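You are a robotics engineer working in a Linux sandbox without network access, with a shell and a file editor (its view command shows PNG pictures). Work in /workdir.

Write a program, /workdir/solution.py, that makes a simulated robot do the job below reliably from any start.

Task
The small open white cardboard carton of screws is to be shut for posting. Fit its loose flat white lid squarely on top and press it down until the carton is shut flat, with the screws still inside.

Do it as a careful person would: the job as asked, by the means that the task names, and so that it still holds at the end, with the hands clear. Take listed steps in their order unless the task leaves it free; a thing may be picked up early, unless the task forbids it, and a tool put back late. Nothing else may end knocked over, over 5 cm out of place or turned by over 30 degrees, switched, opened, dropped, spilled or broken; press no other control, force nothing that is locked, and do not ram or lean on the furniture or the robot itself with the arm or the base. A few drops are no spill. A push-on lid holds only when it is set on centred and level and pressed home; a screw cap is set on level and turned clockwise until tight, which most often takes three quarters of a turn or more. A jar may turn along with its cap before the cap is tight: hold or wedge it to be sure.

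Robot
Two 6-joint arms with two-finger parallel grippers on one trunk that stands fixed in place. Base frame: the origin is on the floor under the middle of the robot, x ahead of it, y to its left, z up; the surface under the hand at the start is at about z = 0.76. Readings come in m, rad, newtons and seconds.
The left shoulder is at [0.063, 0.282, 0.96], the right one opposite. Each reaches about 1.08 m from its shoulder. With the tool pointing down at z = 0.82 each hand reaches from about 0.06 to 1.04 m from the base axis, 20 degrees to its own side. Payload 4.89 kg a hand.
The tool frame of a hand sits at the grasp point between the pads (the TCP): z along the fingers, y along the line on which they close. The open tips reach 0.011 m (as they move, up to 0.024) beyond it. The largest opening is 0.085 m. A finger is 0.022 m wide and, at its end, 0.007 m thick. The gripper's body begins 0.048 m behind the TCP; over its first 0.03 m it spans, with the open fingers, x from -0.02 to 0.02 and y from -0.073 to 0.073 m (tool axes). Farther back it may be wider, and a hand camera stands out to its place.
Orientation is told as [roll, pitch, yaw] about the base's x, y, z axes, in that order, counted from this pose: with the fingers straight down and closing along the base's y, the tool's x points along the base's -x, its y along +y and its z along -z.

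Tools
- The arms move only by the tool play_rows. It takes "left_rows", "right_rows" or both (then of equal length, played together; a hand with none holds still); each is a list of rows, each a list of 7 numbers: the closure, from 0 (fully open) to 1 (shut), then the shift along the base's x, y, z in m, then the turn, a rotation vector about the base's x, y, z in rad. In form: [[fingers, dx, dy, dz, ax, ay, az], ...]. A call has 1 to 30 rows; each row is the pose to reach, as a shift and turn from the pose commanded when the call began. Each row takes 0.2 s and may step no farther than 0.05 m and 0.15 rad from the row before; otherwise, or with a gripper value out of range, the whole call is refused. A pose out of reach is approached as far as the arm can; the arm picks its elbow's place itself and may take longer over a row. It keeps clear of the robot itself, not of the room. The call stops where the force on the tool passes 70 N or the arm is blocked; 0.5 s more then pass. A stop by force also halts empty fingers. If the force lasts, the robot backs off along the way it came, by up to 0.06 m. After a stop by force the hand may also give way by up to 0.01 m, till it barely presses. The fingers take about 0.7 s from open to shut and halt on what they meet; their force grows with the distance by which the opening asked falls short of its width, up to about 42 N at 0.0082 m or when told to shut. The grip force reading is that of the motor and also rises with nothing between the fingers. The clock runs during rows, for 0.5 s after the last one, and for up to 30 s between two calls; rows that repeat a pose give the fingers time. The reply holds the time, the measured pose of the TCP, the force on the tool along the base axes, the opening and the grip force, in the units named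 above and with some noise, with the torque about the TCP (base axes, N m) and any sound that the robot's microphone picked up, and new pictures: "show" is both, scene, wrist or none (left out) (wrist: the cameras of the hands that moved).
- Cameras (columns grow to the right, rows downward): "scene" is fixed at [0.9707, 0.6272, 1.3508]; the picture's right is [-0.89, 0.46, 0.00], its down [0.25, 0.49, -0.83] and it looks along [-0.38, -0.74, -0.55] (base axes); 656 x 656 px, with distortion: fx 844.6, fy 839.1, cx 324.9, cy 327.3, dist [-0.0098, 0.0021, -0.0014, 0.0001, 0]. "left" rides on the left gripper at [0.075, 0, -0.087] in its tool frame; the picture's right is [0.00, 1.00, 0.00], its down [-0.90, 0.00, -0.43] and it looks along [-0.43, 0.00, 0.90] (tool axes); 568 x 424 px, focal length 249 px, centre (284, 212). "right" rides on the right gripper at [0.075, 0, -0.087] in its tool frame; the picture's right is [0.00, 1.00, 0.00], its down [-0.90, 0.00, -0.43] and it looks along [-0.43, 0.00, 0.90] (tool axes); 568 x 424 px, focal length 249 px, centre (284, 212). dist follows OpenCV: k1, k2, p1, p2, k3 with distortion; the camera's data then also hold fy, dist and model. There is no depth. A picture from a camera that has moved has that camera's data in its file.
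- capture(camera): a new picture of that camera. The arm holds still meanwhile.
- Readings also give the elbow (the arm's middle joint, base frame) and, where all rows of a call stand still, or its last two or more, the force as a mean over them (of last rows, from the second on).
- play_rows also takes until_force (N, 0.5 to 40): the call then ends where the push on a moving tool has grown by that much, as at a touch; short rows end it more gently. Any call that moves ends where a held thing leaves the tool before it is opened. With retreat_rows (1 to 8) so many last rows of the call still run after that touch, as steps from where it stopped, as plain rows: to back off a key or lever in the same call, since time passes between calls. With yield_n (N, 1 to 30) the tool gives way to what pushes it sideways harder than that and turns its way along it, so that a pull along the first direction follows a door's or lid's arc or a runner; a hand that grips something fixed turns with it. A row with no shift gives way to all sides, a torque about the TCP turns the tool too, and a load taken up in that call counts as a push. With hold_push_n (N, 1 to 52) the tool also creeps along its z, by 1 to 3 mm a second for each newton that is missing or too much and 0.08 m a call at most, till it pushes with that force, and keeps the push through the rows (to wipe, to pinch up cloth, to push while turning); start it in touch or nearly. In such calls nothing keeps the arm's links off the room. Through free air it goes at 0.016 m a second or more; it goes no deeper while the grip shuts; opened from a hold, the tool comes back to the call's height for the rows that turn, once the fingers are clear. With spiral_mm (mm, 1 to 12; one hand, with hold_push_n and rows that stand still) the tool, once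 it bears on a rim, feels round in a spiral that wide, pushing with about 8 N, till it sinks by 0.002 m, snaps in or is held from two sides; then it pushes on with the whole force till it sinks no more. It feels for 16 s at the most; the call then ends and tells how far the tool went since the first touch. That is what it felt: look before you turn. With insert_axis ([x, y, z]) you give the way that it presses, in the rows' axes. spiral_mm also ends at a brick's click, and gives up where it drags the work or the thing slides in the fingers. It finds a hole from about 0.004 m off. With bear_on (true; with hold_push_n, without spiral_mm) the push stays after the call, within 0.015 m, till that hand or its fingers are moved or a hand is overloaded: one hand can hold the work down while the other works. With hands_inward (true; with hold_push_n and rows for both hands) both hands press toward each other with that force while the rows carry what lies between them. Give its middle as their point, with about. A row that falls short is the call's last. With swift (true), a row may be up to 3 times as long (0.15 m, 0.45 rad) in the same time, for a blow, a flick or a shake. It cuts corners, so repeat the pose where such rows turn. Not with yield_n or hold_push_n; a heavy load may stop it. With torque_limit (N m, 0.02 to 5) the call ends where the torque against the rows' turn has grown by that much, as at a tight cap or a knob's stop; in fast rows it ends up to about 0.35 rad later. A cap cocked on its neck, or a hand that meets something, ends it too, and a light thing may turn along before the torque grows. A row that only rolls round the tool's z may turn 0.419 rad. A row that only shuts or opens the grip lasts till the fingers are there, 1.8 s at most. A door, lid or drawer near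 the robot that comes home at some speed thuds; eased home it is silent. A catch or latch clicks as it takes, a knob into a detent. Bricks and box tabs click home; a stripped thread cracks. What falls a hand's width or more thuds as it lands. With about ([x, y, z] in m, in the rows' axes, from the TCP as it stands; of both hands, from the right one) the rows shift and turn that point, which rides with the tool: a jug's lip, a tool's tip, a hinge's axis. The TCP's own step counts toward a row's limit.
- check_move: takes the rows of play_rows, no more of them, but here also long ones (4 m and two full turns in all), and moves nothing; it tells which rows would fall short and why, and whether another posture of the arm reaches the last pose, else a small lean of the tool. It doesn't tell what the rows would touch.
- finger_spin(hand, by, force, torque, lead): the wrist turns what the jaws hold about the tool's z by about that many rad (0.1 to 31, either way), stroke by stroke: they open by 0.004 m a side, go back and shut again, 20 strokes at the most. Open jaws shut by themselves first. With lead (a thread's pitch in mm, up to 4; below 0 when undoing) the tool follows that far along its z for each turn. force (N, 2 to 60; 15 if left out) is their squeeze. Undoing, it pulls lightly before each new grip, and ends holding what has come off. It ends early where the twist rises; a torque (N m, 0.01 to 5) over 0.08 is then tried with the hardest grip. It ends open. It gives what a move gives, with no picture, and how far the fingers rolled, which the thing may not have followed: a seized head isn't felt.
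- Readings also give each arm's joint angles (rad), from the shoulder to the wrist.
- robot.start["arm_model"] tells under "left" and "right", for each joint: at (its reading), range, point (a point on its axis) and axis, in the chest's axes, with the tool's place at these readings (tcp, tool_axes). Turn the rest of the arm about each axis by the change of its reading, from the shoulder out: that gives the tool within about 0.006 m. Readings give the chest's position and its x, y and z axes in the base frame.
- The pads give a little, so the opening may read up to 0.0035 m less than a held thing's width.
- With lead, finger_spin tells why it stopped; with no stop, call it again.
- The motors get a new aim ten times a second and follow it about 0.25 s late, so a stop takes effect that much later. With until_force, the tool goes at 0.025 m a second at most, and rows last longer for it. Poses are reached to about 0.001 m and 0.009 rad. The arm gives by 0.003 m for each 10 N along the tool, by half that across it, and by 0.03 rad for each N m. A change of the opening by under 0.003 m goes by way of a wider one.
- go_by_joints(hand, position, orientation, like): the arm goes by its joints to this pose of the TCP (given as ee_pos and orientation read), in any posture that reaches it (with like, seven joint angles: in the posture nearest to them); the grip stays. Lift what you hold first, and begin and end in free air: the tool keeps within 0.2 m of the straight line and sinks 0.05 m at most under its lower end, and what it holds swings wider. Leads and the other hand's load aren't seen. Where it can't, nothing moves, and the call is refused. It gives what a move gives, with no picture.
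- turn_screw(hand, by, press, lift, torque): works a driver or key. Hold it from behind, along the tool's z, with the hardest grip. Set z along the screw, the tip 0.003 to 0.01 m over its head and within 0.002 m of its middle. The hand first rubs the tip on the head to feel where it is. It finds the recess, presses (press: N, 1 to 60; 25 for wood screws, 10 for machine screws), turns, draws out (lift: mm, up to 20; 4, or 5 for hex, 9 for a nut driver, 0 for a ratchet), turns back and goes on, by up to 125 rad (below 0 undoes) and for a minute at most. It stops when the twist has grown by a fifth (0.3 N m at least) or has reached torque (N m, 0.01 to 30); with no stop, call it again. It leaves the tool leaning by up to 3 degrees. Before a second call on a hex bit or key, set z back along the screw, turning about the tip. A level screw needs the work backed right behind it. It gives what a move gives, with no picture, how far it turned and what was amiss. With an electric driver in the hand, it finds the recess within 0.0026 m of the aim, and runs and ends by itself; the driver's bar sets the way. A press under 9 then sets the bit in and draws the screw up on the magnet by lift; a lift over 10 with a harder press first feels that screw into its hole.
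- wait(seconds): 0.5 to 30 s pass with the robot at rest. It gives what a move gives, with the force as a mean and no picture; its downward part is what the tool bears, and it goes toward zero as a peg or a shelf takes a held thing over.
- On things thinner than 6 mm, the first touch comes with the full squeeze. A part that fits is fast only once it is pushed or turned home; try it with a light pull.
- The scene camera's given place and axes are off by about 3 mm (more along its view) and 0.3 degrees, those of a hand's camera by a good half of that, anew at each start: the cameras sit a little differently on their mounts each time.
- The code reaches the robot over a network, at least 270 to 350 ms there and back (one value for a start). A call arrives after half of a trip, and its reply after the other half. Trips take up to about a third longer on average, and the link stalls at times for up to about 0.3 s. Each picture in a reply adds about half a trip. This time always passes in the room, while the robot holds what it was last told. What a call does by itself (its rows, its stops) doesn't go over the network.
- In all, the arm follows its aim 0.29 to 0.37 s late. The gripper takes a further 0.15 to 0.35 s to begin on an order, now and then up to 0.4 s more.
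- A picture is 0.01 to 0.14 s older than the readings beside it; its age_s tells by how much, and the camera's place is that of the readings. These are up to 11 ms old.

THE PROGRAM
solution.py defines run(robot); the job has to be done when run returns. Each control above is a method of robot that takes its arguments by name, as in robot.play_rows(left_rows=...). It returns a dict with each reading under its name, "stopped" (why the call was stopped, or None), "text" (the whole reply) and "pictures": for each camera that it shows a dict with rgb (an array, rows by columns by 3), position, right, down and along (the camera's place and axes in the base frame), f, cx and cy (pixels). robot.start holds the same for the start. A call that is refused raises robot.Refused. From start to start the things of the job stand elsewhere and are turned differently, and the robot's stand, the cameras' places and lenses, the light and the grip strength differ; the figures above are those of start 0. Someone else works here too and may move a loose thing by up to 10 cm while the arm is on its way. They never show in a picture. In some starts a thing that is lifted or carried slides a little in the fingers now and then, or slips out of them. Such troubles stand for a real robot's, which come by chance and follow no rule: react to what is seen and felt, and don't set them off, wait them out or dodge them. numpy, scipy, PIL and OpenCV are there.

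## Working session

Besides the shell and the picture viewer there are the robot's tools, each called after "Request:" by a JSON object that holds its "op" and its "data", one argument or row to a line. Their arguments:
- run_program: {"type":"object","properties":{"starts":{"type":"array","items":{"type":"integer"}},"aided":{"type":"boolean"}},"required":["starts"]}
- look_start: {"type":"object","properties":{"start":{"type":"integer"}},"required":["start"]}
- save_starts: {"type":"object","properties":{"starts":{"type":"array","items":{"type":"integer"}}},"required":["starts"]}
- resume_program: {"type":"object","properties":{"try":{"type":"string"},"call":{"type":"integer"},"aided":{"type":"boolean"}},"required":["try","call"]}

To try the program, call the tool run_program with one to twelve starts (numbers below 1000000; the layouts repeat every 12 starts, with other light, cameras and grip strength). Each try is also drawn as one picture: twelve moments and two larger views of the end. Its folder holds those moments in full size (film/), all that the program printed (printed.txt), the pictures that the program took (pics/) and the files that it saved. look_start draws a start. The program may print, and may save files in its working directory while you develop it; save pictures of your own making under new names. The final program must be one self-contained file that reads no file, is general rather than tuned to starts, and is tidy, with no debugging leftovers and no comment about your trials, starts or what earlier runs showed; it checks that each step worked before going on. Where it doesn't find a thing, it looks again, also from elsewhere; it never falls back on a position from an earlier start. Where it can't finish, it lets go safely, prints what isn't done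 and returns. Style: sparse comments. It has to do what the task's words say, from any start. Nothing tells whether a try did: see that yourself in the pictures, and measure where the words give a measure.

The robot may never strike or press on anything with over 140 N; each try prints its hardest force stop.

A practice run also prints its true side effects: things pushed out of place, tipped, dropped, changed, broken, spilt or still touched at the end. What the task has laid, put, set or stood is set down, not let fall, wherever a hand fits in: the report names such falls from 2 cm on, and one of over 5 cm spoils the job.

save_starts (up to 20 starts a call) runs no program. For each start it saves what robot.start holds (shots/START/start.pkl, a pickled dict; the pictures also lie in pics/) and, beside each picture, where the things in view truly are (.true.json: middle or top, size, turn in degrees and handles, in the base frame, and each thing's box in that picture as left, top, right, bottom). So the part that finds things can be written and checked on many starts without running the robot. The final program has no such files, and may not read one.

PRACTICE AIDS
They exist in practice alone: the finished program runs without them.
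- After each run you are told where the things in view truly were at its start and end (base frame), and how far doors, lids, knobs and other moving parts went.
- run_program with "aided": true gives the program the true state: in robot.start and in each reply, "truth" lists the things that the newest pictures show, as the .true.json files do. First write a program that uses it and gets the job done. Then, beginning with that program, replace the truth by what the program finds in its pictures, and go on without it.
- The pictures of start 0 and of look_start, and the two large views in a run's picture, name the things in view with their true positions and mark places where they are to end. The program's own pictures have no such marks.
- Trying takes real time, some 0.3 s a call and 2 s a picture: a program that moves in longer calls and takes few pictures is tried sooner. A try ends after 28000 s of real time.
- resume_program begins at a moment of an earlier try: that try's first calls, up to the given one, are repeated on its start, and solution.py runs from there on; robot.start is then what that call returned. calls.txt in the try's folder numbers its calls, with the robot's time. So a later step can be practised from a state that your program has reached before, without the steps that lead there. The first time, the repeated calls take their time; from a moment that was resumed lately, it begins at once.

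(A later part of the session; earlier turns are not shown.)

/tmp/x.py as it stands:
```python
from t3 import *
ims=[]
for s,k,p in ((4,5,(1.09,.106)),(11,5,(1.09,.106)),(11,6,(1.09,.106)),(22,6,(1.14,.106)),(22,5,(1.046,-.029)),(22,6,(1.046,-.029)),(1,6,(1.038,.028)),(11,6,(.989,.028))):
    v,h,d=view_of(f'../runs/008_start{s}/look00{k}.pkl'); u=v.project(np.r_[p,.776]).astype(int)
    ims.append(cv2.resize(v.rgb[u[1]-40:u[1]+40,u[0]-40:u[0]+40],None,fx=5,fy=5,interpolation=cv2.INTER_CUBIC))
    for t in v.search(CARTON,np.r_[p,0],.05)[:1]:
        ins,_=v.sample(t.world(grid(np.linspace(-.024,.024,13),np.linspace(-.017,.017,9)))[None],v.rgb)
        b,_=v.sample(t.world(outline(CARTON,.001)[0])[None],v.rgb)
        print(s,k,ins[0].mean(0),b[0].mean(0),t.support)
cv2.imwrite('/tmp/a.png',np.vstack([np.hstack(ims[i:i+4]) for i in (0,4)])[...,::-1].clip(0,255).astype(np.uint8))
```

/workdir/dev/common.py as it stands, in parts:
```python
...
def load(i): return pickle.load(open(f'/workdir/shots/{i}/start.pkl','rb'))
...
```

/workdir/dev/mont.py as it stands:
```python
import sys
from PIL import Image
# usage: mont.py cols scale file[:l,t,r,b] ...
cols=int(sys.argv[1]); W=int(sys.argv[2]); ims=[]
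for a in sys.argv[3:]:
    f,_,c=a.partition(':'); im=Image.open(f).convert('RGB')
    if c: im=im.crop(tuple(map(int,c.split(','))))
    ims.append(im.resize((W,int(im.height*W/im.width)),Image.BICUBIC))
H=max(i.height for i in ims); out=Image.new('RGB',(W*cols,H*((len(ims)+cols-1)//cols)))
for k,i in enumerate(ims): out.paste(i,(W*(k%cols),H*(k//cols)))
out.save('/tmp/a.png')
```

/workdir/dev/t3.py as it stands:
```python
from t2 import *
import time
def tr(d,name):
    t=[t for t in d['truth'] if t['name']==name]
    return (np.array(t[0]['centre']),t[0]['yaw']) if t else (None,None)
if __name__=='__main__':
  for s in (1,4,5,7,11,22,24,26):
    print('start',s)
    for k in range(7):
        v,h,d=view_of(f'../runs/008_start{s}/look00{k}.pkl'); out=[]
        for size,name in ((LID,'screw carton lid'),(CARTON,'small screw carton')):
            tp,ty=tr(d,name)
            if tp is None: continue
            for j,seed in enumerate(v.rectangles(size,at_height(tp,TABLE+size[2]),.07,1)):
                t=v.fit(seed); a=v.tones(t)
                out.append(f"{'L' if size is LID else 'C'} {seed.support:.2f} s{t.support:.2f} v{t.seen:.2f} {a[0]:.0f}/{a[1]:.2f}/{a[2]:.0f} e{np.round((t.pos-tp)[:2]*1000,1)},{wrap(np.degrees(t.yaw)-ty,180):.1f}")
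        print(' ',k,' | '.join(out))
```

```bash
cd /workdir/dev; cp /tmp/x.py t9.py; python3 t9.py; cd ../runs; cut -c1-190 009_start11/out.txt | sed 's/  */ /g'
```

```text
4 5 [88.24256  84.65871  83.647484] [89.02759 85.81784 84.89136] 0.984375
11 5 [ 93.527176 100.263855 108.3213  ] [ 89.60301   95.637695 102.97307 ] 0.984375
22 5 [91.80574 83.9404  74.51369] [154.22107 144.3998  133.49094] 0.96875
22 6 [87.942474 80.36371  71.221054] [165.95895 155.25153 143.03862] 0.96875
1 6 [94.45497 85.6323  75.34403] [155.65053 145.5794  133.82205] 0.953125
11 6 [129.40793 134.29445 129.5792 ] [213.55348 215.19714 213.63649] 1.0
 = search (<L 0.7849,-0.0787 r0.0 y89.8 t0.0 s0.97 v1.00>)
 = search (<C 0.9835,0.0273 r0.0 y117.4 t0.0 s1.00 v1.00> <C 0.9627,0.1333 r0.0 y173.7 t0.0 s0.73 v1.00>)
> find LID ([ 0.7849 -0.0787 0.7624])
 1 t3 l [0.4998 0.4192 1.0504] [-0.1 0. 0. ] w 0.0853 g 0.0 F (0.0 0.1 0.0) 
 2 t6 r [ 0.7852 -0.0792 0.8807] [0. 0.1 0. ] w 0.0852 g 0.1 F (0.1 -0.2 -0.6) 
 3 look right C[0.989, 0.028, 0.768]y117.0 L[0.79, -0.08, 0.761]y-90.0
 = search (<L 0.7901,-0.0817 r0.0 y90.2 t0.0 s1.00 v1.00>)
< find <L 0.7901,-0.0817 r0.0 y90.2 t0.0 s1.00 v1.00>
 4 t10 r [ 0.7306 -0.102 0.8804] [ 0.1 0. -86.1] w 0.0852 g 0.1 F (-0.2 0.5 -0.4) 
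 5 look right C[0.989, 0.028, 0.768]y117.0 L[0.79, -0.08, 0.761]y-90.0
 6 t14 r [ 0.79 -0.0819 0.9697] [ 0.2 0. -0.1] w 0.0852 g 0.0 F (0.1 -0.2 -0.1) 
 7 look right C[0.989, 0.028, 0.768]y117.0 L[0.79, -0.08, 0.761]y-90.0
 8 t17 r [ 0.79 -0.0025 0.8801] [ 0.2 0. 51.4] w 0.0852 g 0.0 F (0.3 0.0 0.2) 
 9 look right C[0.989, 0.028, 0.768]y117.0 L[0.79, -0.08, 0.761]y-90.0
 = calibrate None
 mount [-0.4238 0.7584 -0.8414 -4.3643 4.9085 -1.817 ] True
> find LID ([ 0.7901 -0.0817 0.7624])
 10 t20 r [ 0.7902 -0.0818 0.8806] [-0.2 0. -0.1] w 0.0852 g 0.0 F (-0.2 1.0 0.4) 
 11 look right C[0.989, 0.028, 0.768]y117.0 L[0.79, -0.08, 0.761]y-90.0
 = search (<L 0.7902,-0.0801 r0.0 y90.1 t0.0 s1.00 v1.00>)
< find <L 0.7902,-0.0801 r0.0 y90.1 t0.0 s1.00 v1.00>
> find CARTON ([0.9835 0.0273 0.776 ] [0.9627 0.1333 0.776 ])
 12 t23 r [0.8573 0.0264 0.8794] [ -0.2 -22.7 0. ] w 0.0852 g 0.0 F (-0.2 -0.1 -0.9) 
 13 look right C[0.989, 0.028, 0.768]y117.0 L[0.79, -0.08, 0.761]y-90.0
 = search (<C 0.9876,0.0281 r0.0 y117.4 t0.0 s0.95 v1.00> <C 0.9549,0.1193 r0.0 y174.3 t0.0 s0.85 v0.84>)
< find <C 0.9876,0.0281 r0.0 y117.4 t0.0 s0.95 v1.00>
> fetch
 14 t26 r [0.87 0.0021 0.8802] [ 0.2 -48.2 27.2] w 0.02 g 0.0 F (-0.8 0.4 0.6) 
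 15 t27 r [0.8742 0.0021 0.8801] [ 0.2 -48.1 27.2] w 0.02 g 0.0 F (0.2 0.5 -0.7) 
 16 t33 r [0.9603 0.0459 0.8078] [ 0.2 -48.1 27.2] w 0.02 g 0.1 F (-0.6 0.5 -0.1) 
 17 look right C[0.989, 0.028, 0.768]y117.0
 18 t36 r [0.9604 0.0462 0.7901] [ 0.2 -48.1 27.2] w 0.02 g 0.0 F (-0.3 0.1 -0.5) 
 19 t38 r [0.9604 0.0463 0.7901] [ 0.2 -48.1 27.2] w 0.0018 g 30.7 F (0.2 0.1 -0.8) 
 20 t40 r [0.9606 0.0463 0.8025] [ 0.2 -48.1 27.2] w 0.0018 g 30.5 F (0.1 0.7 0.0) 
 21 look right C[0.989, 0.028, 0.78]y117.0
 = detour [ 0.863 -0.0419 0.7996]
 22 t45 r [0.7946 0.0589 0.8081] [ 0.1 -48. 0. ] w 0.0018 g 30.3 F (-0.5 0.1 0.9) 
 23 look right C[0.812, 0.03, 0.78]y90.0t8 L[0.79, -0.08, 0.761]y-90.0
 24 t48 r [0.7944 0.0589 0.7983] [ 0.1 -48. 0. ] w 0.0018 g 30.7 F (0.1 0.7 -0.4) STOP stopped in row 8 (right hand): the force on the tool changed by as muc 
 25 t50 r [0.7945 0.0589 0.7986] [ 0.1 -48. 0. ] w 0.0159 g 0.0 F (0.3 -0.5 0.0) 
< fetch ([0.8103 0.0299 0.784 ] [0.9876 0.0281 0.776 ])
> find CARTON ([0.8103 0.0299 0.784 ] [0.9876 0.0281 0.776 ])
 26 t52 r [0.7196 0.0588 0.8803] [ 0.1 -48.1 0. ] w 0.0159 g 0.1 F (0.5 0.8 -0.6) 
 27 t55 r [0.8097 0.0294 0.8805] [ 0.2 0.1 -0.2] w 0.0852 g 0.1 F (-0.5 -0.2 -0.5) 
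 28 look right C[0.812, 0.03, 0.768]y90.0 L[0.79, -0.08, 0.761]y-90.0
 = search (<C 0.8115,0.0300 r0.0 y90.1 t0.0 s1.00 v1.00>)
< find <C 0.8115,0.0300 r0.0 y90.1 t0.0 s1.00 v1.00>
> find LID ([ 0.7902 -0.0801 0.7624])
 29 t57 r [ 0.7903 -0.0799 0.8802] [ 0.2 0. -0.2] w 0.0852 g 0.1 F (-0.7 0.4 0.8) 
 30 look right C[0.812, 0.03, 0.768]y90.0 L[0.79, -0.08, 0.761]y-90.0
 = search (<L 0.7900,-0.0798 r0.0 y90.0 t0.0 s1.00 v1.00>)
< find <L 0.7900,-0.0798 r0.0 y90.0 t0.0 s1.00 v1.00>
> pick
 31 t61 r [ 0.7903 -0.0801 0.8806] [ 0. 0. -90.] w 0.0565 g 0.1 F (0.7 0.1 -1.8) 
 32 t65 r [ 0.7899 -0.0802 0.8023] [ 0. 0. -90.] w 0.0565 g 0.1 F (-0.1 0.5 0.7) 
 33 look right C[0.812, 0.03, 0.768]y90.0 L[0.79, -0.08, 0.761]y-90.0
 34 t67 r [ 0.7898 -0.0802 0.8024] [ 0. 0.1 -90. ] w 0.0565 g 0.1 F (-0.5 -0.4 0.5) 
 35 t69 r [ 0.7907 -0.0796 0.8024] [ 0. 0. -90.] w 0.0565 g 0.0 F (0.5 0.5 0.0) 
 36 t72 r [ 0.7911 -0.0796 0.7795] [ 0. 0. -90.] w 0.0565 g 0.1 F (0.2 0.2 1.0) STOP stopped in row 14 (right hand): the force on the tool changed by as mu 
 37 t78 r [ 0.7913 -0.0793 0.7815] [ 0.1 0.1 -90. ] w 0.0473 g 0.4 F (-0.8 0.1 3.4) 
 38 t81 r [ 0.791 -0.0794 0.8033] [ 0. 0. -90.] w 0.0476 g 0.0 F (0.2 -0.7 -0.2) 
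 39 look right C[0.812, 0.03, 0.768]y90.0 L[0.791, -0.08, 0.761]y-89.0
 = held None
< pick None
> find LID ([ 0.79 -0.0798 0.7624])
 40 t84 r [ 0.791 -0.0805 0.8799] [ 0. 0. -90.] w 0.0476 g 0.1 F (0.3 -0.6 0.3) 
 41 t87 r [ 0.7902 -0.0796 0.8797] [0.1 0. 0.3] w 0.0852 g 0.0 F (0.2 -0.8 -0.4) 
 42 look right C[0.812, 0.03, 0.768]y90.0 L[0.791, -0.08, 0.761]y-89.0
 = search (<L 0.7910,-0.0800 r0.0 y90.7 t0.0 s1.00 v1.00>)
< find <L 0.7910,-0.0800 r0.0 y90.7 t0.0 s1.00 v1.00>
> pick
 43 t92 r [ 0.7903 -0.0797 0.8804] [ 0. 0. -89.] w 0.0564 g 0.1 F (0.1 -1.0 -0.1) 
 44 t96 r [ 0.7904 -0.0804 0.8018] [ 0. 0. -88.9] w 0.0564 g 0.0 F (0.1 0.0 0.0) 
 45 look right C[0.812, 0.03, 0.768]y90.0 L[0.791, -0.08, 0.761]y-89.0
 46 t98 r [ 0.7916 -0.0796 0.8021] [ 0. 0. -88.9] w 0.0564 g 0.0 F (-1.5 -0.5 -0.5) 
 47 t99 r [ 0.7917 -0.0796 0.8022] [ 0. 0. -89.5] w 0.0564 g 0.1 F (-0.6 1.6 0.7) 
 48 t102 r [ 0.7915 -0.0798 0.7796] [ 0. 0. -89.5] w 0.0564 g 0.2 F (-0.1 0.0 0.9) STOP stopped in row 14 (right hand): the force on the tool changed by as mu 
 49 t104 r [ 0.7918 -0.0796 0.7813] [ 0. 0. -89.5] w 0.0478 g 1.6 F (-0.3 0.4 3.1) 
 50 t107 r [ 0.7909 -0.0797 0.8037] [ 0. 0. -89.5] w 0.0478 g 1.2 F (0.3 -1.7 0.0) 
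 51 look right C[0.812, 0.03, 0.768]y90.0 L[0.791, -0.08, 0.784]y-89.0
 = held <L 0.7911,-0.0812 r19.9 y90.6 t0.3 s1.00 v0.67>
< pick <L 0.7911,-0.0812 r19.9 y90.6 t0.3 s1.00 v0.67>
> place <L 0.7911,-0.0812 r19.9 y90.6 t0.3 s1.00 v0.67>
 = detour [ 0.8011 -0.0241 0.8037]
 52 t110 r [0.8108 0.0314 0.8034] [ -0.1 -0.1 -89.9] w 0.0478 g 0.7 F (-0.3 0.8 -1.3) 
 53 t112 r [0.8109 0.0312 0.8037] [ 0. -0.1 -89.9] w 0.0478 g 1.1 F (-0.3 -0.6 -0.5) 
 54 look right C[0.812, 0.03, 0.768]y90.0 L[0.811, 0.031, 0.783]y-90.0
 = held <L 0.8113,0.0298 r19.9 y90.2 t0.2 s1.00 v0.67>
 55 t114 r [0.8107 0.015 0.8037] [ 0. -0.1 -89.9] w 0.0478 g 0.4 F (-0.3 -0.1 -0.2) 
 56 look right C[0.812, 0.03, 0.768]y90.0 L[0.811, 0.015, 0.784]y-90.0
 = held <L 0.8110,0.0137 r19.9 y90.2 t0.2 s1.00 v0.67>
 57 t116 r [0.8129 0.0323 0.8005] [ -0.1 -0.1 -84.1] w 0.0478 g 1.3 F (-0.7 -0.6 0.6) 
 58 t117 r [0.8143 0.0331 0.8005] [ -0.1 -0.1 -84.1] w 0.0478 g 0.6 F (-1.4 -0.4 0.3) 
 59 t118 r [0.8134 0.0326 0.801 ] [ 0.1 0.4 -84.6] w 0.0478 g 0.6 F (-0.4 0.1 -0.3) 
 60 t120 r [0.8144 0.0324 0.8005] [ -0.1 -0.1 -84.1] w 0.0478 g 1.1 F (0.7 0.0 -0.2) 
 61 look right C[0.812, 0.03, 0.768]y90.0 L[0.814, 0.032, 0.781]y-84.0
 = held <L 0.8147,0.0309 r16.9 y96.1 t0.4 s1.00 v0.70>
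 62 t122 r [0.8138 0.0328 0.7979] [ -0.1 -0.1 -84.1] w 0.0478 g 0.9 F (-0.3 -0.1 -0.5) 
 63 t123 r [0.8136 0.0327 0.7989] [ -0.1 -0.1 -84.6] w 0.0478 g 1.1 F (-0.1 0.3 -0.1) 
 64 t124 r [0.8137 0.0336 0.7977] [ -0.1 -0.1 -84.6] w 0.0478 g 1.2 F (0.3 -0.4 0.0) 
 65 t126 r [0.8144 0.0327 0.799 ] [ 0.1 0.4 -84.1] w 0.0478 g 0.7 F (-0.2 -1.0 1.0) 
 66 look right C[0.812, 0.03, 0.768]y90.0 L[0.814, 0.033, 0.779]y-84.0t1
 = held <L 0.8147,0.0314 r14.9 y95.9 t0.5 s1.00 v0.69>
 67 t128 r [0.8144 0.0327 0.7989] [ 0.1 0.4 -84.1] w 0.0562 g 0.0 F (-0.2 -0.6 -0.1) 
< place None
> find LID ([0.8142 0.0313 0.776 ])
 68 t130 r [0.8138 0.0314 0.8808] [ 0.1 0.4 -84.1] w 0.0562 g 0.0 F (-0.8 0.0 -0.3) 
 69 t134 r [0.8134 0.0313 0.8809] [0. 0. 0.2] w 0.085 g 0.1 F (-0.5 -0.1 -0.9) 
 70 look right C[0.812, 0.03, 0.768]y90.0 L[0.814, 0.033, 0.777]y-84.0
 = search (<L 0.8151,0.0324 r14.2 y96.1 t0.8 s0.91 v1.00> <L 0.8151,0.0324 r14.2 y96.2 t0.9 s0.91 v1.00> <L 0.8151,0.0324 r14.2 y96.2 t0.8 s0.91 v1.00> <L 0.8203,0.0415 r1.7 y8.2 t18.8 s0.
< find <L 0.8151,0.0324 r14.2 y96.1 t0.8 s0.91 v1.00>
> press
 71 t138 r [0.8145 0.0323 0.8798] [ -0.1 0. -83.7] w 0.0001 g 29.8 F (0.5 -0.4 0.9) 
 72 t142 r [0.8146 0.0328 0.8107] [ -0.1 0. -83.7] w 0.0001 g 30.3 F (0.1 0.5 -0.5) 
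 73 t144 r [0.8144 0.0331 0.8021] [ -0.1 0. -83.7] w 0.0001 g 26.9 F (0.9 -0.1 1.2) STOP stopped in row 7 (right hand): the force on the tool changed by as muc 
 74 t148 r [0.8156 0.0331 0.802 ] [ 0.4 0.1 -83.7] w 0.0001 g 27.1 F (0.3 -0.1 2.0) STOP stopped in row 13 (right hand): the force on the tool changed by as mu 
 75 t149 r [0.815 0.0327 0.8071] [ -0.2 -0.2 -83.7] w 0.0001 g 29.7 F (-0.3 -0.5 0.6) 
 76 t151 r [0.815 0.0329 0.8019] [ -0.2 -0.2 -83.7] w 0.0001 g 26.8 F (-0.2 0.4 1.1) STOP stopped in row 6 (right hand): the force on the tool changed by as muc 
< press None
> find LID ([0.8142 0.0313 0.776 ])
 77 t153 r [0.8149 0.0327 0.8796] [ -0.2 -0.2 -83.7] w 0.0001 g 29.9 F (0.3 -0.4 0.5) 
 78 t157 r [0.8137 0.0309 0.88 ] [ 0.1 0.1 -0.1] w 0.0851 g 0.1 F (-0.2 -0.4 0.3) 
 79 look right C[0.812, 0.03, 0.768]y90.0 L[0.816, 0.033, 0.777]y-84.0
 = search (<L 0.8163,0.0328 r14.0 y96.1 t0.7 s0.92 v1.00> <L 0.8164,0.0328 r13.8 y96.1 t0.6 s0.92 v1.00> <L 0.8163,0.0328 r13.9 y96.1 t0.7 s0.91 v1.00> <L 0.8237,0.0428 r-4.4 y8.0 t16.7 s0
< find <L 0.8163,0.0328 r14.0 y96.1 t0.7 s0.92 v1.00>
 80 t162 r [ 0.4996 -0.4197 1.0499] [ 0.1 0. -0.2] w 0.0851 g 0.0 F (-0.4 0.2 -1.0) 
```

View /tmp/a.png

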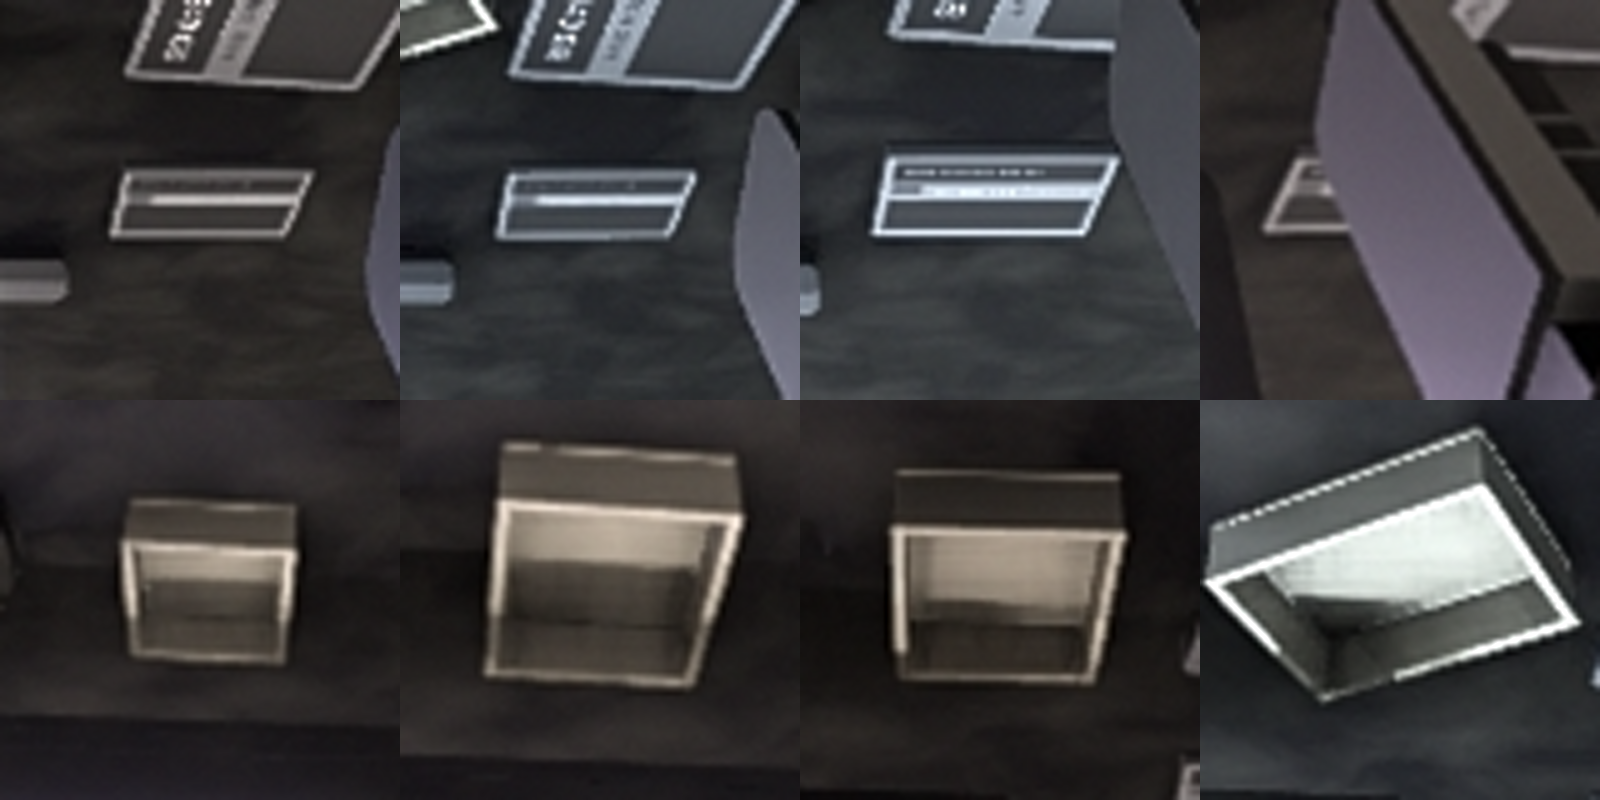

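```bash
cd /workdir/runs; cat > ../dev/lg.sh <<'E'
# lg.sh DIR FROMPATTERN TOPATTERN
sed -n "/$2/,/$3/p" /workdir/runs/$1/out.txt | sed 's/  */ /g; s/STOP stopped in row \([0-9]*\) ([a-z]* hand):/STOP\1/; s/the force on the tool changed.*by as m[a-z ]*/force /' | cut -c1-170
E
for s in 1 5; do echo == $s; sh ../dev/lg.sh 009_start$s '> fetch' '< fetch' ; done; for s in 0 2 5 7; do echo == $s; grep -E "< pick|HEARD|< find <C|mount" 009_start$s/out.txt | sed 's/  */ /g' | cut -c1-200; grep look 009_start$s/out.txt | tail -1; done
```

```text
== 1
> fetch
 18 t39 r [ 0.5017 -0.4198 1.0497] [ 0.1 -0.1 0.2] w 0.0852 g 0.0 F (0.7 0.5 0.0) 
 19 t43 l [0.8708 0.056 0.8807] [ -0.1 -48. -2.5] w 0.0197 g 0.1 F (0.0 -0.2 -0.2) 
 20 t46 l [0.9194 0.0558 0.8795] [ -0.1 -48. -2.5] w 0.0197 g 0.1 F (0.0 0.3 -0.2) 
 21 t52 l [1.0153 0.052 0.8076] [ -0.1 -48. -2.5] w 0.0197 g 0.0 F (-0.1 -0.1 -0.6) 
 22 look left C[1.038, 0.028, 0.768]y-3.0
 23 t55 l [1.0163 0.052 0.7905] [ -0.1 -48.1 -2.5] w 0.0197 g 0.0 F (-0.4 0.0 1.0) 
 24 t57 l [1.0162 0.0521 0.7903] [ -0.1 -48. -2.5] w 0.0022 g 14.7 F (-0.9 0.0 0.5) 
 25 t59 l [1.0155 0.0524 0.8027] [ -0.1 -48. -2.5] w 0.0022 g 14.9 F (-0.2 0.2 -0.2) 
 26 look left C[1.037, 0.029, 0.781]y-3.0
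 = detour [0.8808 0.0962 0.7996]
 27 t64 l [0.7873 0.0624 0.8088] [ -0.2 -48.2 0.2] w 0.0022 g 15.0 F (-0.3 0.4 0.5) 
 28 look left C[0.81, 0.04, 0.787]y0.0 L[0.84, -0.08, 0.761]y-90.0
 29 t67 l [0.7868 0.0623 0.7972] [ -0.3 -48.2 0.2] w 0.0022 g 14.6 F (0.6 0.7 -0.1) STOP9 force 
 30 t69 l [0.7868 0.0623 0.7973] [ -0.2 -48.2 0.2] w 0.0159 g 0.1 F (0.4 -0.5 -0.7) 
< fetch ([0.8096 0.0404 0.7827] [1.0371 0.0283 0.776 ])
== 5
> fetch
 14 t29 r [ 0.5001 -0.4203 1.0512] [ 0.2 -0.2 0. ] w 0.0853 g 0.0 F (-0.5 0.3 0.4) 
 15 t33 l [0.8606 0.1794 0.8791] [ 0. -19.7 16.8] w 0.0197 g 0.1 F (-0.8 0.6 0.5) 
 16 t34 l [0.8606 0.1796 0.8794] [ -0.1 -19.7 16.8] w 0.0197 g 0.0 F (-0.1 0.4 0.3) 
 17 t38 l [0.9029 0.1937 0.8091] [ -0.1 -19.7 16.8] w 0.0197 g 0.0 F (0.6 0.2 0.1) 
 18 look left C[0.857, 0.198, 0.768]y101.0
 19 t42 l [0.9033 0.194 0.7925] [ -0.1 -19.7 16.8] w 0.0197 g 0.1 F (0.1 0.4 0.9) 
 20 t43 l [0.9033 0.1939 0.7927] [ -0.1 -19.7 16.8] w 0.0 g 26.1 F (-0.1 0.7 0.4) 
 21 t45 l [0.9027 0.1939 0.8042] [ -0.1 -19.7 16.8] w 0.0 g 25.9 F (0.5 0.6 0.0) 
 22 look left C[0.857, 0.198, 0.768]y101.0
 = detour [0.8004 0.1531 0.8016]
 23 t50 l [0.7307 0.1495 0.81 ] [ 0.2 -20. 0.2] w 0.0 g 25.8 F (-1.6 -0.6 0.7) 
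 24 look left C[0.857, 0.198, 0.768]y101.0 L[0.84, -0.03, 0.761]y-90.0
 25 t53 l [0.7301 0.1491 0.791 ] [ 0.2 -20. -0.3] w 0.0 g 25.7 F (-0.2 -0.3 -0.2) 
 26 t55 l [0.7302 0.1491 0.7912] [ 0.2 -20. -0.3] w 0.0158 g 0.0 F (0.3 0.3 0.5) 
< fetch ([0.7404 0.12 0.7746] [0.9215 0.1682 0.776 ])
> fetch
 33 t73 r [ 0.5021 -0.4231 1.0503] [0. 0. 0.2] w 0.0853 g 0.1 F (-0.3 0.8 0.9) 
 34 t77 l [0.8437 0.2241 0.8788] [ 0.1 0.1 11. ] w 0.0201 g 0.0 F (-0.2 0.4 -0.1) 
 35 t78 l [0.8439 0.2246 0.8789] [ 0. 0.1 11. ] w 0.0201 g 0.2 F (-0.2 0.6 0.9) 
 36 t82 l [0.8449 0.2264 0.8077] [ 0. 0.1 11. ] w 0.0201 g 0.0 F (0.4 1.1 0.4) 
 37 look left C[0.857, 0.198, 0.768]y101.0
 38 t85 l [0.8443 0.2253 0.7909] [ 0. 0.1 11. ] w 0.0201 g 0.0 F (-0.2 0.0 -0.4) 
 39 t87 l [0.8443 0.2254 0.7908] [ 0. 0.1 11. ] w 0.0019 g 25.1 F (-0.5 0.6 0.0) 
 40 t89 l [0.8433 0.2259 0.8022] [ 0. 0.1 11. ] w 0.0019 g 25.4 F (0.8 0.1 -1.2) 
 41 look left C[0.856, 0.199, 0.779]y101.0
 = detour [0.7923 0.148 0.7993]
 42 t93 l [0.7343 0.1499 0.809 ] [0. 0. 0.] w 0.0019 g 25.4 F (0.0 0.4 0.3) 
 43 look left C[0.741, 0.121, 0.786]y90.0 L[0.84, -0.03, 0.761]y-90.0
 44 t97 l [0.735 0.1486 0.7908] [0. 0. 0.] w 0.0019 g 25.6 F (0.1 0.1 0.6) STOP10 force 
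 45 t98 l [0.735 0.1486 0.7908] [0. 0. 0.] w 0.016 g 0.0 F (-1.0 0.4 0.6) 
< fetch ([0.74 0.1196 0.7765] [0.8547 0.1979 0.776 ])
== 0
 mount [-1.0358 0.3587 0.3461 1.7864 -1.9056 0.672 ] True
< find <C 0.8776,0.0758 r0.0 y91.4 t0.0 s0.83 v1.00>
< find <C 0.8398,-0.0094 r0.0 y89.9 t0.0 s1.00 v1.00>
< pick None
< pick <L 0.8391,-0.1301 r24.0 y90.0 t0.1 s1.00 v0.66>
 80 t145 r [ 0.8395 -0.0085 0.802 ] [ 0.1 -0.2 -89.7] w 0.0 g 31.8 F (-0.7 0.0 2.4) STOP stopped in row 13 (right hand): the force on the tool changed by as mu HEARD snap
      85 look right C[0.84, -0.01, 0.768]y-90.0 L[0.84, -0.01, 0.777]y-90.0
== 2
 mount [ 0.6324 -2.2452 -0.2594 -1.1106 1.2399 -0.4236] True
< find <C 0.6988,0.0949 r0.0 y170.0 t0.0 s1.00 v1.00>
< pick <L 0.7893,-0.0798 r18.6 y90.0 t0.8 s1.00 v0.69>
 50 t85 r [0.7005 0.0971 0.8019] [ 0.1 -0.5 -10.2] w 0.0001 g 17.8 F (-0.5 0.2 2.1) STOP stopped in row 12 (right hand): the force on the tool changed by as mu HEARD snap
      55 look right C[0.7, 0.096, 0.768]y-9.0 L[0.7, 0.096, 0.777]y-10.0
== 5
 mount [ 1.5354 -0.149 -0.2397 -3.6305 -1.2613 0.1098] True
< find <C 0.9215,0.1682 r0.0 y106.8 t0.0 s1.00 v1.00>
< find <C 0.8547,0.1979 r0.0 y100.9 t0.0 s1.00 v1.00>
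< find <C 0.7412,0.1198 r0.0 y90.0 t0.0 s0.98 v1.00>
< pick None
< pick <L 0.8404,-0.0287 r17.9 y90.3 t0.4 s1.00 v0.67>
 97 t199 r [0.7437 0.1193 0.802 ] [ 0. -0.1 89.5] w 0.0001 g 21.8 F (-0.3 1.0 2.1) STOP stopped in row 13 (right hand): the force on the tool changed by as mu HEARD snap
      102 look right C[0.743, 0.119, 0.768]y90.0 L[0.743, 0.119, 0.777]y-90.0
== 7
 mount [ 0.064 0.6258 0.1579 0.9949 -0.328 0.1949] True
< find <C 0.9545,0.0360 r0.0 y91.8 t0.0 s0.98 v1.00>
< find <C 0.8114,0.0304 r0.0 y90.1 t0.0 s1.00 v1.00>
< pick <L 0.7893,-0.0805 r19.8 y90.2 t0.2 s1.00 v0.67>
 68 t128 r [0.8112 0.0312 0.802 ] [-0.2 -0.2 89.1] w 0.0 g 28.0 F (1.2 -0.1 2.3) STOP stopped in row 13 (right hand): the force on the tool changed by as mu HEARD snap
      73 look right C[0.811, 0.03, 0.768]y-89.0 L[0.811, 0.03, 0.777]y-91.0
```

```bash
cd /workdir/runs; ls 009_start11/pics | grep png | tr '\n' ' '; python3 ../dev/mont.py 3 568 009_start11/pics/0{17,21,23,51,56,70}_right.png
```

```text
000_left.png 000_right.png 000_scene.png 004_right.png 006_right.png 009_right.png 011_right.png 014_right.png 016_right.png 022_right.png 027_right.png 030_right.png 036_right.png 038_right.png 043_right.png 051_right.png 055_right.png 059_right.png 067_right.png 071_right.png 073_right.png 079_right.png 085_right.png 090_right.png 101_right.png Traceback (most recent call last):
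  File "/workdir/runs/../dev/mont.py", line 6, in <module>
    f,_,c=a.partition(':'); im=Image.open(f).convert('RGB')
                               ~~~~~~~~~~^^^
    fp = builtins.open(filename, "rb")
FileNotFoundError: [Errno 2] No such file or directory: '009_start11/pics/017_right.png'
```

View /tmp/a.png

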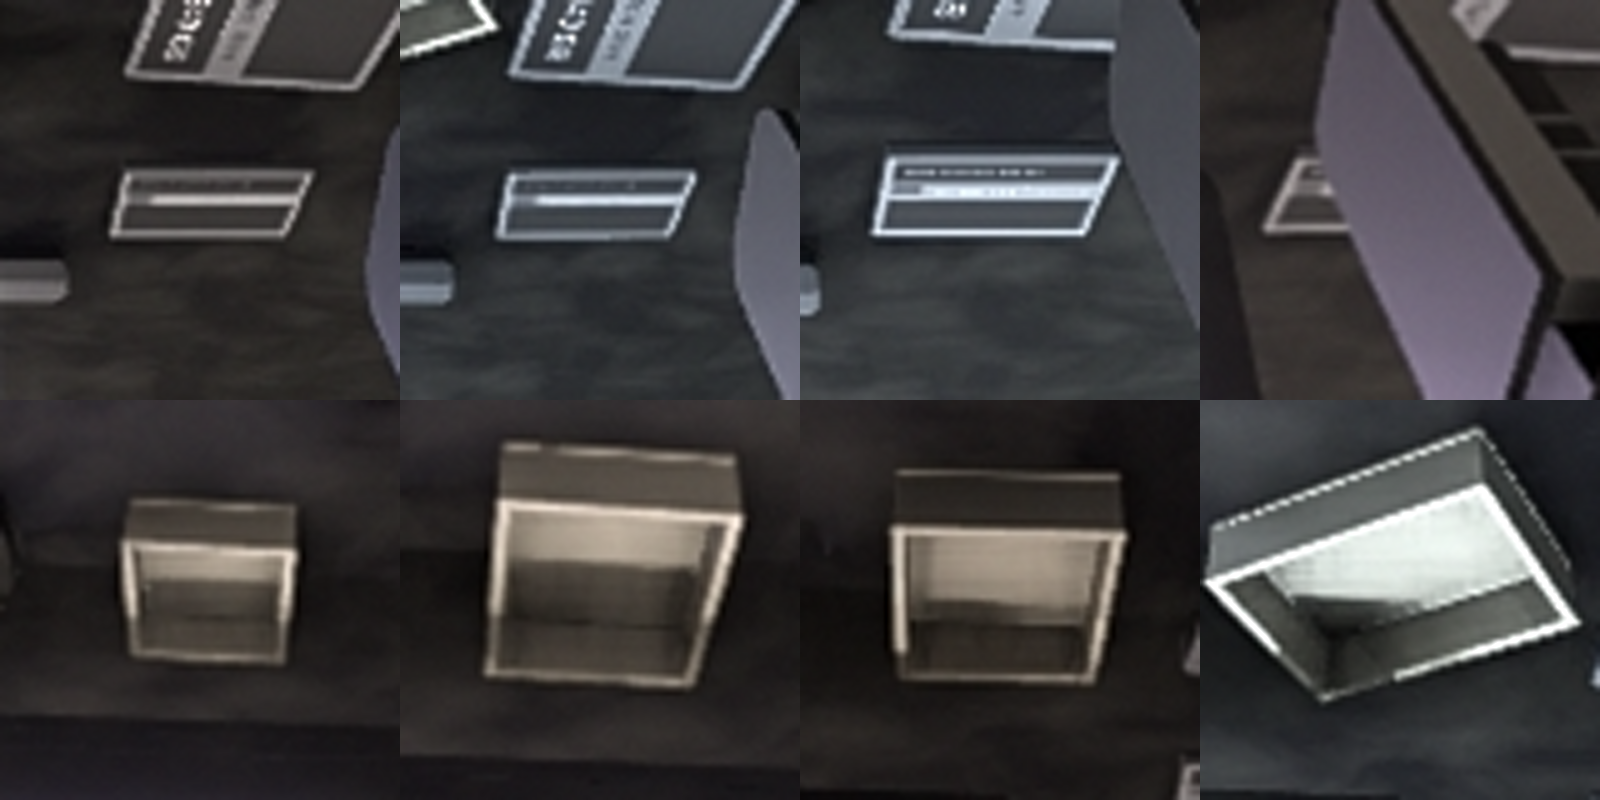

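```bash
cd /workdir/dev; cat > lk.py <<'E'
# lk.py COLS SCALE [crop=l,t,r,b] DIR:n,n ...
import sys,pickle,cv2,numpy as np,os
if os.path.exists('/tmp/a.png'): os.remove('/tmp/a.png')
cols,sc=int(sys.argv[1]),float(sys.argv[2]); ims=[]; crop=(0,0,568,424)
for a in sys.argv[3:]:
    if a.startswith('crop='): crop=eval(a[5:]); continue
    d,ns=a.split(':')
    for n in ns.split(','):
        im=np.array(pickle.load(open(f'/workdir/runs/{d}/look{int(n):03d}.pkl','rb'))['pic']['rgb'],np.uint8)
        im=cv2.resize(im,(568,424))[crop[1]:crop[3],crop[0]:crop[2]]
        im=cv2.resize(im,None,fx=sc,fy=sc,interpolation=cv2.INTER_CUBIC); cv2.putText(im,f'{d}:{n}',(4,14),0,.45,(255,255,0)); ims.append(im)
while len(ims)%cols: ims.append(ims[0]*0)
cv2.imwrite('/tmp/a.png',np.vstack([np.hstack(ims[i:i+cols]) for i in range(0,len(ims),cols)])[...,::-1])
E
python3 lk.py 3 1.6 crop=134,80,434,330 009_start11:17,21,23,51,56,70
for s in 0 5 2 7; do echo == $s; sh lg.sh 009_start$s '> pick' '< pick' | grep -A3 STOP; done
```

```text
== 0
 35 t66 r [ 0.8405 -0.1283 0.7798] [ 0. -0.1 89.9] w 0.0559 g 0.0 F (0.1 0.4 -0.2) STOP14 force 
 36 t68 r [ 0.8407 -0.1284 0.7816] [ 0.1 -0.1 89.9] w 0.0473 g 0.8 F (0.5 -0.2 2.6) 
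 37 t70 r [ 0.8401 -0.1291 0.8035] [ 0. -0.1 89.9] w 0.0473 g 0.0 F (0.2 -0.2 0.4) 
 38 look right C[0.839, -0.009, 0.768]y-90.0 L[0.84, -0.131, 0.761]y-90.0
--
 49 t94 r [ 0.8393 -0.1297 0.7797] [ 0.1 0. 89.9] w 0.0557 g 0.2 F (0.1 -0.6 -0.6) STOP14 force 
 50 t95 r [ 0.8393 -0.1295 0.7815] [ 0. 0. 89.9] w 0.0475 g 1.1 F (-1.1 -0.2 3.0) 
 51 t98 r [ 0.8391 -0.1291 0.8043] [ 0.1 0. 89.9] w 0.0475 g 1.2 F (-0.4 -0.1 -0.1) 
 52 look right C[0.839, -0.009, 0.768]y-90.0 L[0.839, -0.13, 0.784]y-90.0
== 5
 65 t145 r [ 0.84 -0.032 0.7798] [ 0.1 0. 90. ] w 0.0566 g 0.1 F (-0.2 0.1 0.1) STOP14 force 
 66 t146 r [ 0.8401 -0.0323 0.7813] [ 0.1 0. 90. ] w 0.0476 g 0.2 F (0.3 0.6 3.6) 
 67 t149 r [ 0.8402 -0.0314 0.8038] [ 0.1 0. 90. ] w 0.0476 g 1.2 F (0.0 0.5 -0.2) 
 68 look right C[0.742, 0.12, 0.768]y90.0 L[0.84, -0.03, 0.784]y-90.0
== 2
 22 t41 r [ 0.7902 -0.0791 0.7798] [ 0. 0.1 -90. ] w 0.0565 g 0.2 F (0.5 0.9 0.5) STOP14 force 
 23 t43 r [ 0.7902 -0.0791 0.7814] [ 0. 0. -90.] w 0.0475 g 0.9 F (0.0 -0.6 3.3) 
 24 t45 r [ 0.7897 -0.0781 0.8037] [ 0. -0.4 -90. ] w 0.0475 g 0.5 F (-0.3 -0.4 0.8) 
 25 look right C[0.7, 0.095, 0.768]y-10.0 L[0.79, -0.079, 0.783]y-90.0
== 7
 38 t76 r [ 0.7908 -0.0794 0.7799] [ 0.2 0. -89.9] w 0.0566 g 0.4 F (-0.4 0.2 0.6) STOP14 force 
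 39 t78 r [ 0.7909 -0.0792 0.7815] [ 0.1 0. -89.8] w 0.0474 g 0.1 F (-0.9 0.3 2.8) 
 40 t80 r [ 0.7896 -0.0793 0.8034] [ 0.2 0. -89.9] w 0.0474 g 0.8 F (0.9 -0.5 -0.5) 
 41 look right C[0.812, 0.03, 0.768]y-90.0 L[0.79, -0.08, 0.783]y-90.0
```

View /tmp/a.png

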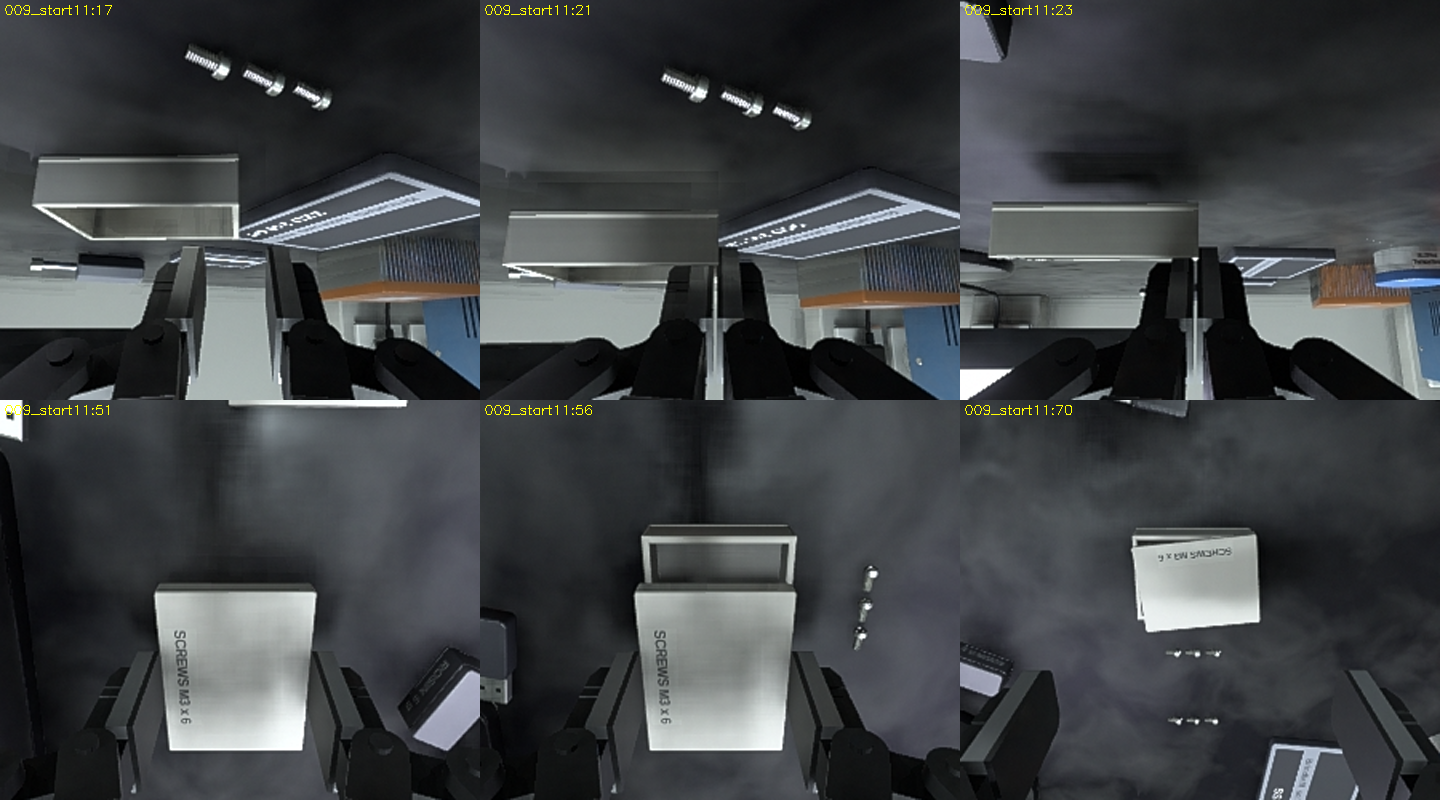

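```bash
cd /workdir/runs; grep -v "^ *$" 005_start3/out.txt | cut -c1-200 | head -40; sed -n '/^def run/,$p' 005_start3/solution.py | head -50
```

```text
-- touch t72.6 [0.7902 -0.081 0.7798] [-0.002 -0.002 1.566] F[0.4 -0.5 0.5] w0.0561 g0.2 the force on the to  carton:[0.782 0.068 0.768] -172.0 tilt0 on lid:[0.79 -0.08 0.761] -90.0 tilt0
grip t74.1 [0.7901 -0.0807 0.7814] [0.0 -0.002 1.566] F[-0.85 -0.21 1.92] w0.0476 g0.8  
lifted t76.6 [0.7897 -0.0809 0.8096] [-0.002 -0.002 1.566] F[0.5 -0.3 0.4] w0.0476 g0.4   on lid:[0.79 -0.08 0.79] -90.0 tilt0
carried t80.3 [0.7811 0.0664 0.8101] [0.0 -0.002 0.138] F[-0.6 -0.7 0.1] w0.0476 g0.8   on lid:[0.782 0.067 0.79] -172.0 tilt0
low t81.8 [0.7814 0.0663 0.8017] [0.0 -0.002 0.138] F[-0.3 -0.1 -0.3] w0.0476 g0.3   on lid:[0.782 0.066 0.782] -172.0 tilt0
wait t92.8 [0.7814 0.0662 0.8017] [0.0 -0.002 0.138] F[-0.02 -0.01 -0.03] w0.0476 g0.3  
wait t103.6 [0.7814 0.0663 0.8017] [0.0 -0.002 0.138] F[0.04 -0.03 -0.02] w0.0476 g0.8  
wait t114.4 [0.7814 0.0662 0.8017] [0.0 -0.002 0.138] F[-0.14 0.03 -0.08] w0.0476 g0.7  
set t117.8 [0.7819 0.0661 0.7904] [0.0 -0.002 0.138] F[-0.6 0.2 0.8] w0.0474 g0.4  {'heard': 'snap'} carton:[0.782 0.066 0.768] -172.0 tilt0 on lid:[0.782 0.066 0.778] -172.0 tilt0
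released t120.0 [0.7818 0.0662 0.7904] [0.0 -0.002 0.138] F[-0.02 0.03 0.05] w0.0605 g0.0  
up t121.5 [0.7814 0.0662 0.8209] [0.0 -0.002 0.138] F[0.3 -0.5 -0.3] w0.0605 g0.1  
low t125.3 [0.7815 0.0662 0.8092] [0.0 -0.002 0.138] F[-0.5 0.2 0.4] w0.0 g15.9  
touch t127.2 [0.7818 0.0664 0.8032] [0.0 -0.002 0.138] F[0.0 0.0 0.7] w0.0 g13.3 the force on the to 
push 0 t128.9 [0.7811 0.0666 0.8033] [0.0 -0.004 0.138] F[0.67 -0.23 3.2] w0.0 g13.1   on lid:[0.782 0.067 0.778] -172.0 tilt0
push 1 t130.6 [0.7813 0.0669 0.8031] [0.0 -0.004 0.138] F[-0.61 -0.75 5.19] w0.0 g13.4  
push 2 t132.3 [0.7818 0.0673 0.8027] [0.002 -0.005 0.138] F[-1.18 -0.76 8.67] w0.0 g13.3   carton:[0.782 0.067 0.768] -172.0 tilt0
push 3 t134.1 [0.7823 0.0677 0.8026] [0.002 -0.005 0.138] F[-1.15 -0.89 10.5] w0.0 g13.1   carton:[0.783 0.067 0.768] -172.0 tilt0 on lid:[0.783 0.068 0.778] -172.0 tilt0
push 4 t135.8 [0.7821 0.0677 0.8025] [0.002 -0.007 0.138] F[0.49 0.29 13.28] w0.0 g13.1  
push 5 t137.5 [0.7824 0.0675 0.8026] [0.004 -0.007 0.138] F[-1.62 0.1 15.55] w0.0 g12.8  
push 6 t139.2 [0.7826 0.0675 0.8025] [0.004 -0.009 0.138] F[-0.03 0.03 18.42] w0.0 g13.0  
push 7 t140.9 [0.7827 0.0677 0.8025] [0.003 -0.01 0.138] F[-0.71 -0.35 20.46] w0.0 g12.7  
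push 8 t142.7 [0.7829 0.0679 0.8024] [0.003 -0.01 0.138] F[-0.83 -0.21 21.99] w0.0 g13.5   carton:[0.784 0.068 0.767] -172.0 tilt0 on lid:[0.784 0.068 0.778] -172.0 tilt0
push 9 t144.4 [0.7832 0.0675 0.8023] [0.005 -0.01 0.138] F[-0.39 0.83 25.01] w0.0 g12.9   carton:[0.784 0.067 0.767] -172.0 tilt0
push 10 t146.1 [0.7836 0.0677 0.8022] [0.003 -0.01 0.138] F[-1.62 -1.1 27.35] w0.0 g13.0  
push 11 t147.9 [0.7836 0.0677 0.8022] [0.005 -0.014 0.138] F[0.21 0.05 30.15] w0.0 g12.5   carton:[0.784 0.068 0.767] -172.0 tilt0
up t149.2 [0.7802 0.0667 0.8197] [0.0 -0.002 0.138] F[0.3 -0.2 0.5] w0.0 g15.5   carton:[0.782 0.066 0.768] -172.0 tilt0 on lid:[0.782 0.067 0.778] -172.0 tilt0
touch t152.1 [0.7818 0.067 0.8032] [0.0 -0.002 0.138] F[0.9 0.8 0.7] w0.0 g13.1  the force on the t 
up t155.7 [0.781 0.0671 0.82] [0.0 -0.002 0.138] F[0.21 0.13 -0.05] w0.0595 g0.0  
down t157.4 [0.7808 0.067 0.797] [0.0 -0.002 0.138] F[-0.2 0.4 -0.5] w0.0595 g0.2  
grip t159.3 [0.7809 0.067 0.797] [0.0 -0.002 0.138] F[0.13 -0.15 -0.01] w0.0476 g0.0   carton:[0.782 0.067 0.768] -172.0 tilt0
pull t161.0 [0.7819 0.067 0.8049] [0.0 -0.002 0.138] F[0.5 -0.6 -0.3] w0.0476 g0.0   carton:[0.782 0.067 0.768] -171.0 tilt0
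touch t163.3 [0.7822 0.0677 0.7993] [0.0 -0.002 0.138] F[-0.5 -0.3 -0.9] w0.0476 g0.1 the force on the to  carton:[0.782 0.067 0.768] -172.0 tilt0 on lid:[0.782 0.068 0.778] -172.0 tilt0
end t166.7 [0.7819 0.0678 0.8505] [0.0 -0.003 0.138] F[-0.3 -0.6 0.2] w0.0598 g0.0  
def run(robot):
    a=Arm(robot,'right')
    a.go([*a.cp[:2],0.80]); a.grip(0.056,show='wrist')
    t=a.true('screw carton lid'); xy=t['centre'][:2]; R=Z(t['yaw']+180)
    a.go([*xy,0.786],R); a.go([*xy,0.77],R,step=0.002,until_force=3,settle=0); a.say(f'-- touch')
    a.grip(0.047,n=1); a.say('grip')
    a.go([*xy,0.81],step=0.005,show='wrist'); a.say('lifted')
    a.go([0.782,0.068,0.81],Z(8),step=0.02,show='wrist'); a.say('carried')
    a.go([0.782,0.068,0.801],Z(8),step=0.02,show='wrist'); a.say('low')
    for i in range(3):
        a.r=robot.wait(seconds=10); a.say('wait')
    a.go([0.782,0.068,0.79],Z(8),step=0.001,until_force=3,settle=0,show='both'); a.say('set')
    a.grip(0.06,show='wrist'); a.say('released')
    a.go([0.782,0.068,0.82],Z(8),show='both'); a.say('up')
    a.grip(0.0)
    a.go([0.782,0.068,0.808],Z(8)); a.say('low')
    a.go([0.782,0.068,0.79],Z(8),step=0.002,until_force=3,settle=0); a.say('touch')
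    for k in range(12):
        a.go(a.cp-[0,0,0.0015],settle=3); a.say('push %d'%k)
    print(a.r['text'])
    a.go([0.782,0.068,0.82],Z(8)); a.say('up')
    a.go([0.782,0.068,0.79],Z(8),step=0.002,until_force=3,settle=0); a.say('touch')
    a.go([0.782,0.068,0.82],Z(8)); a.grip(0.06,show='both'); a.say('up')
    a.go([0.782,0.068,0.7965],Z(8)); a.say('down')
    a.grip(0.0472); a.say('grip')
    a.go([0.782,0.068,0.805],Z(8),step=0.003,show='both'); a.say('pull')
    a.go([0.782,0.068,0.79],Z(8),step=0.002,until_force=3,settle=0); a.say('touch')
    a.grip(0.06); a.go([0.782,0.068,0.85],Z(8),show='wrist'); a.say('end')
    dump()
```

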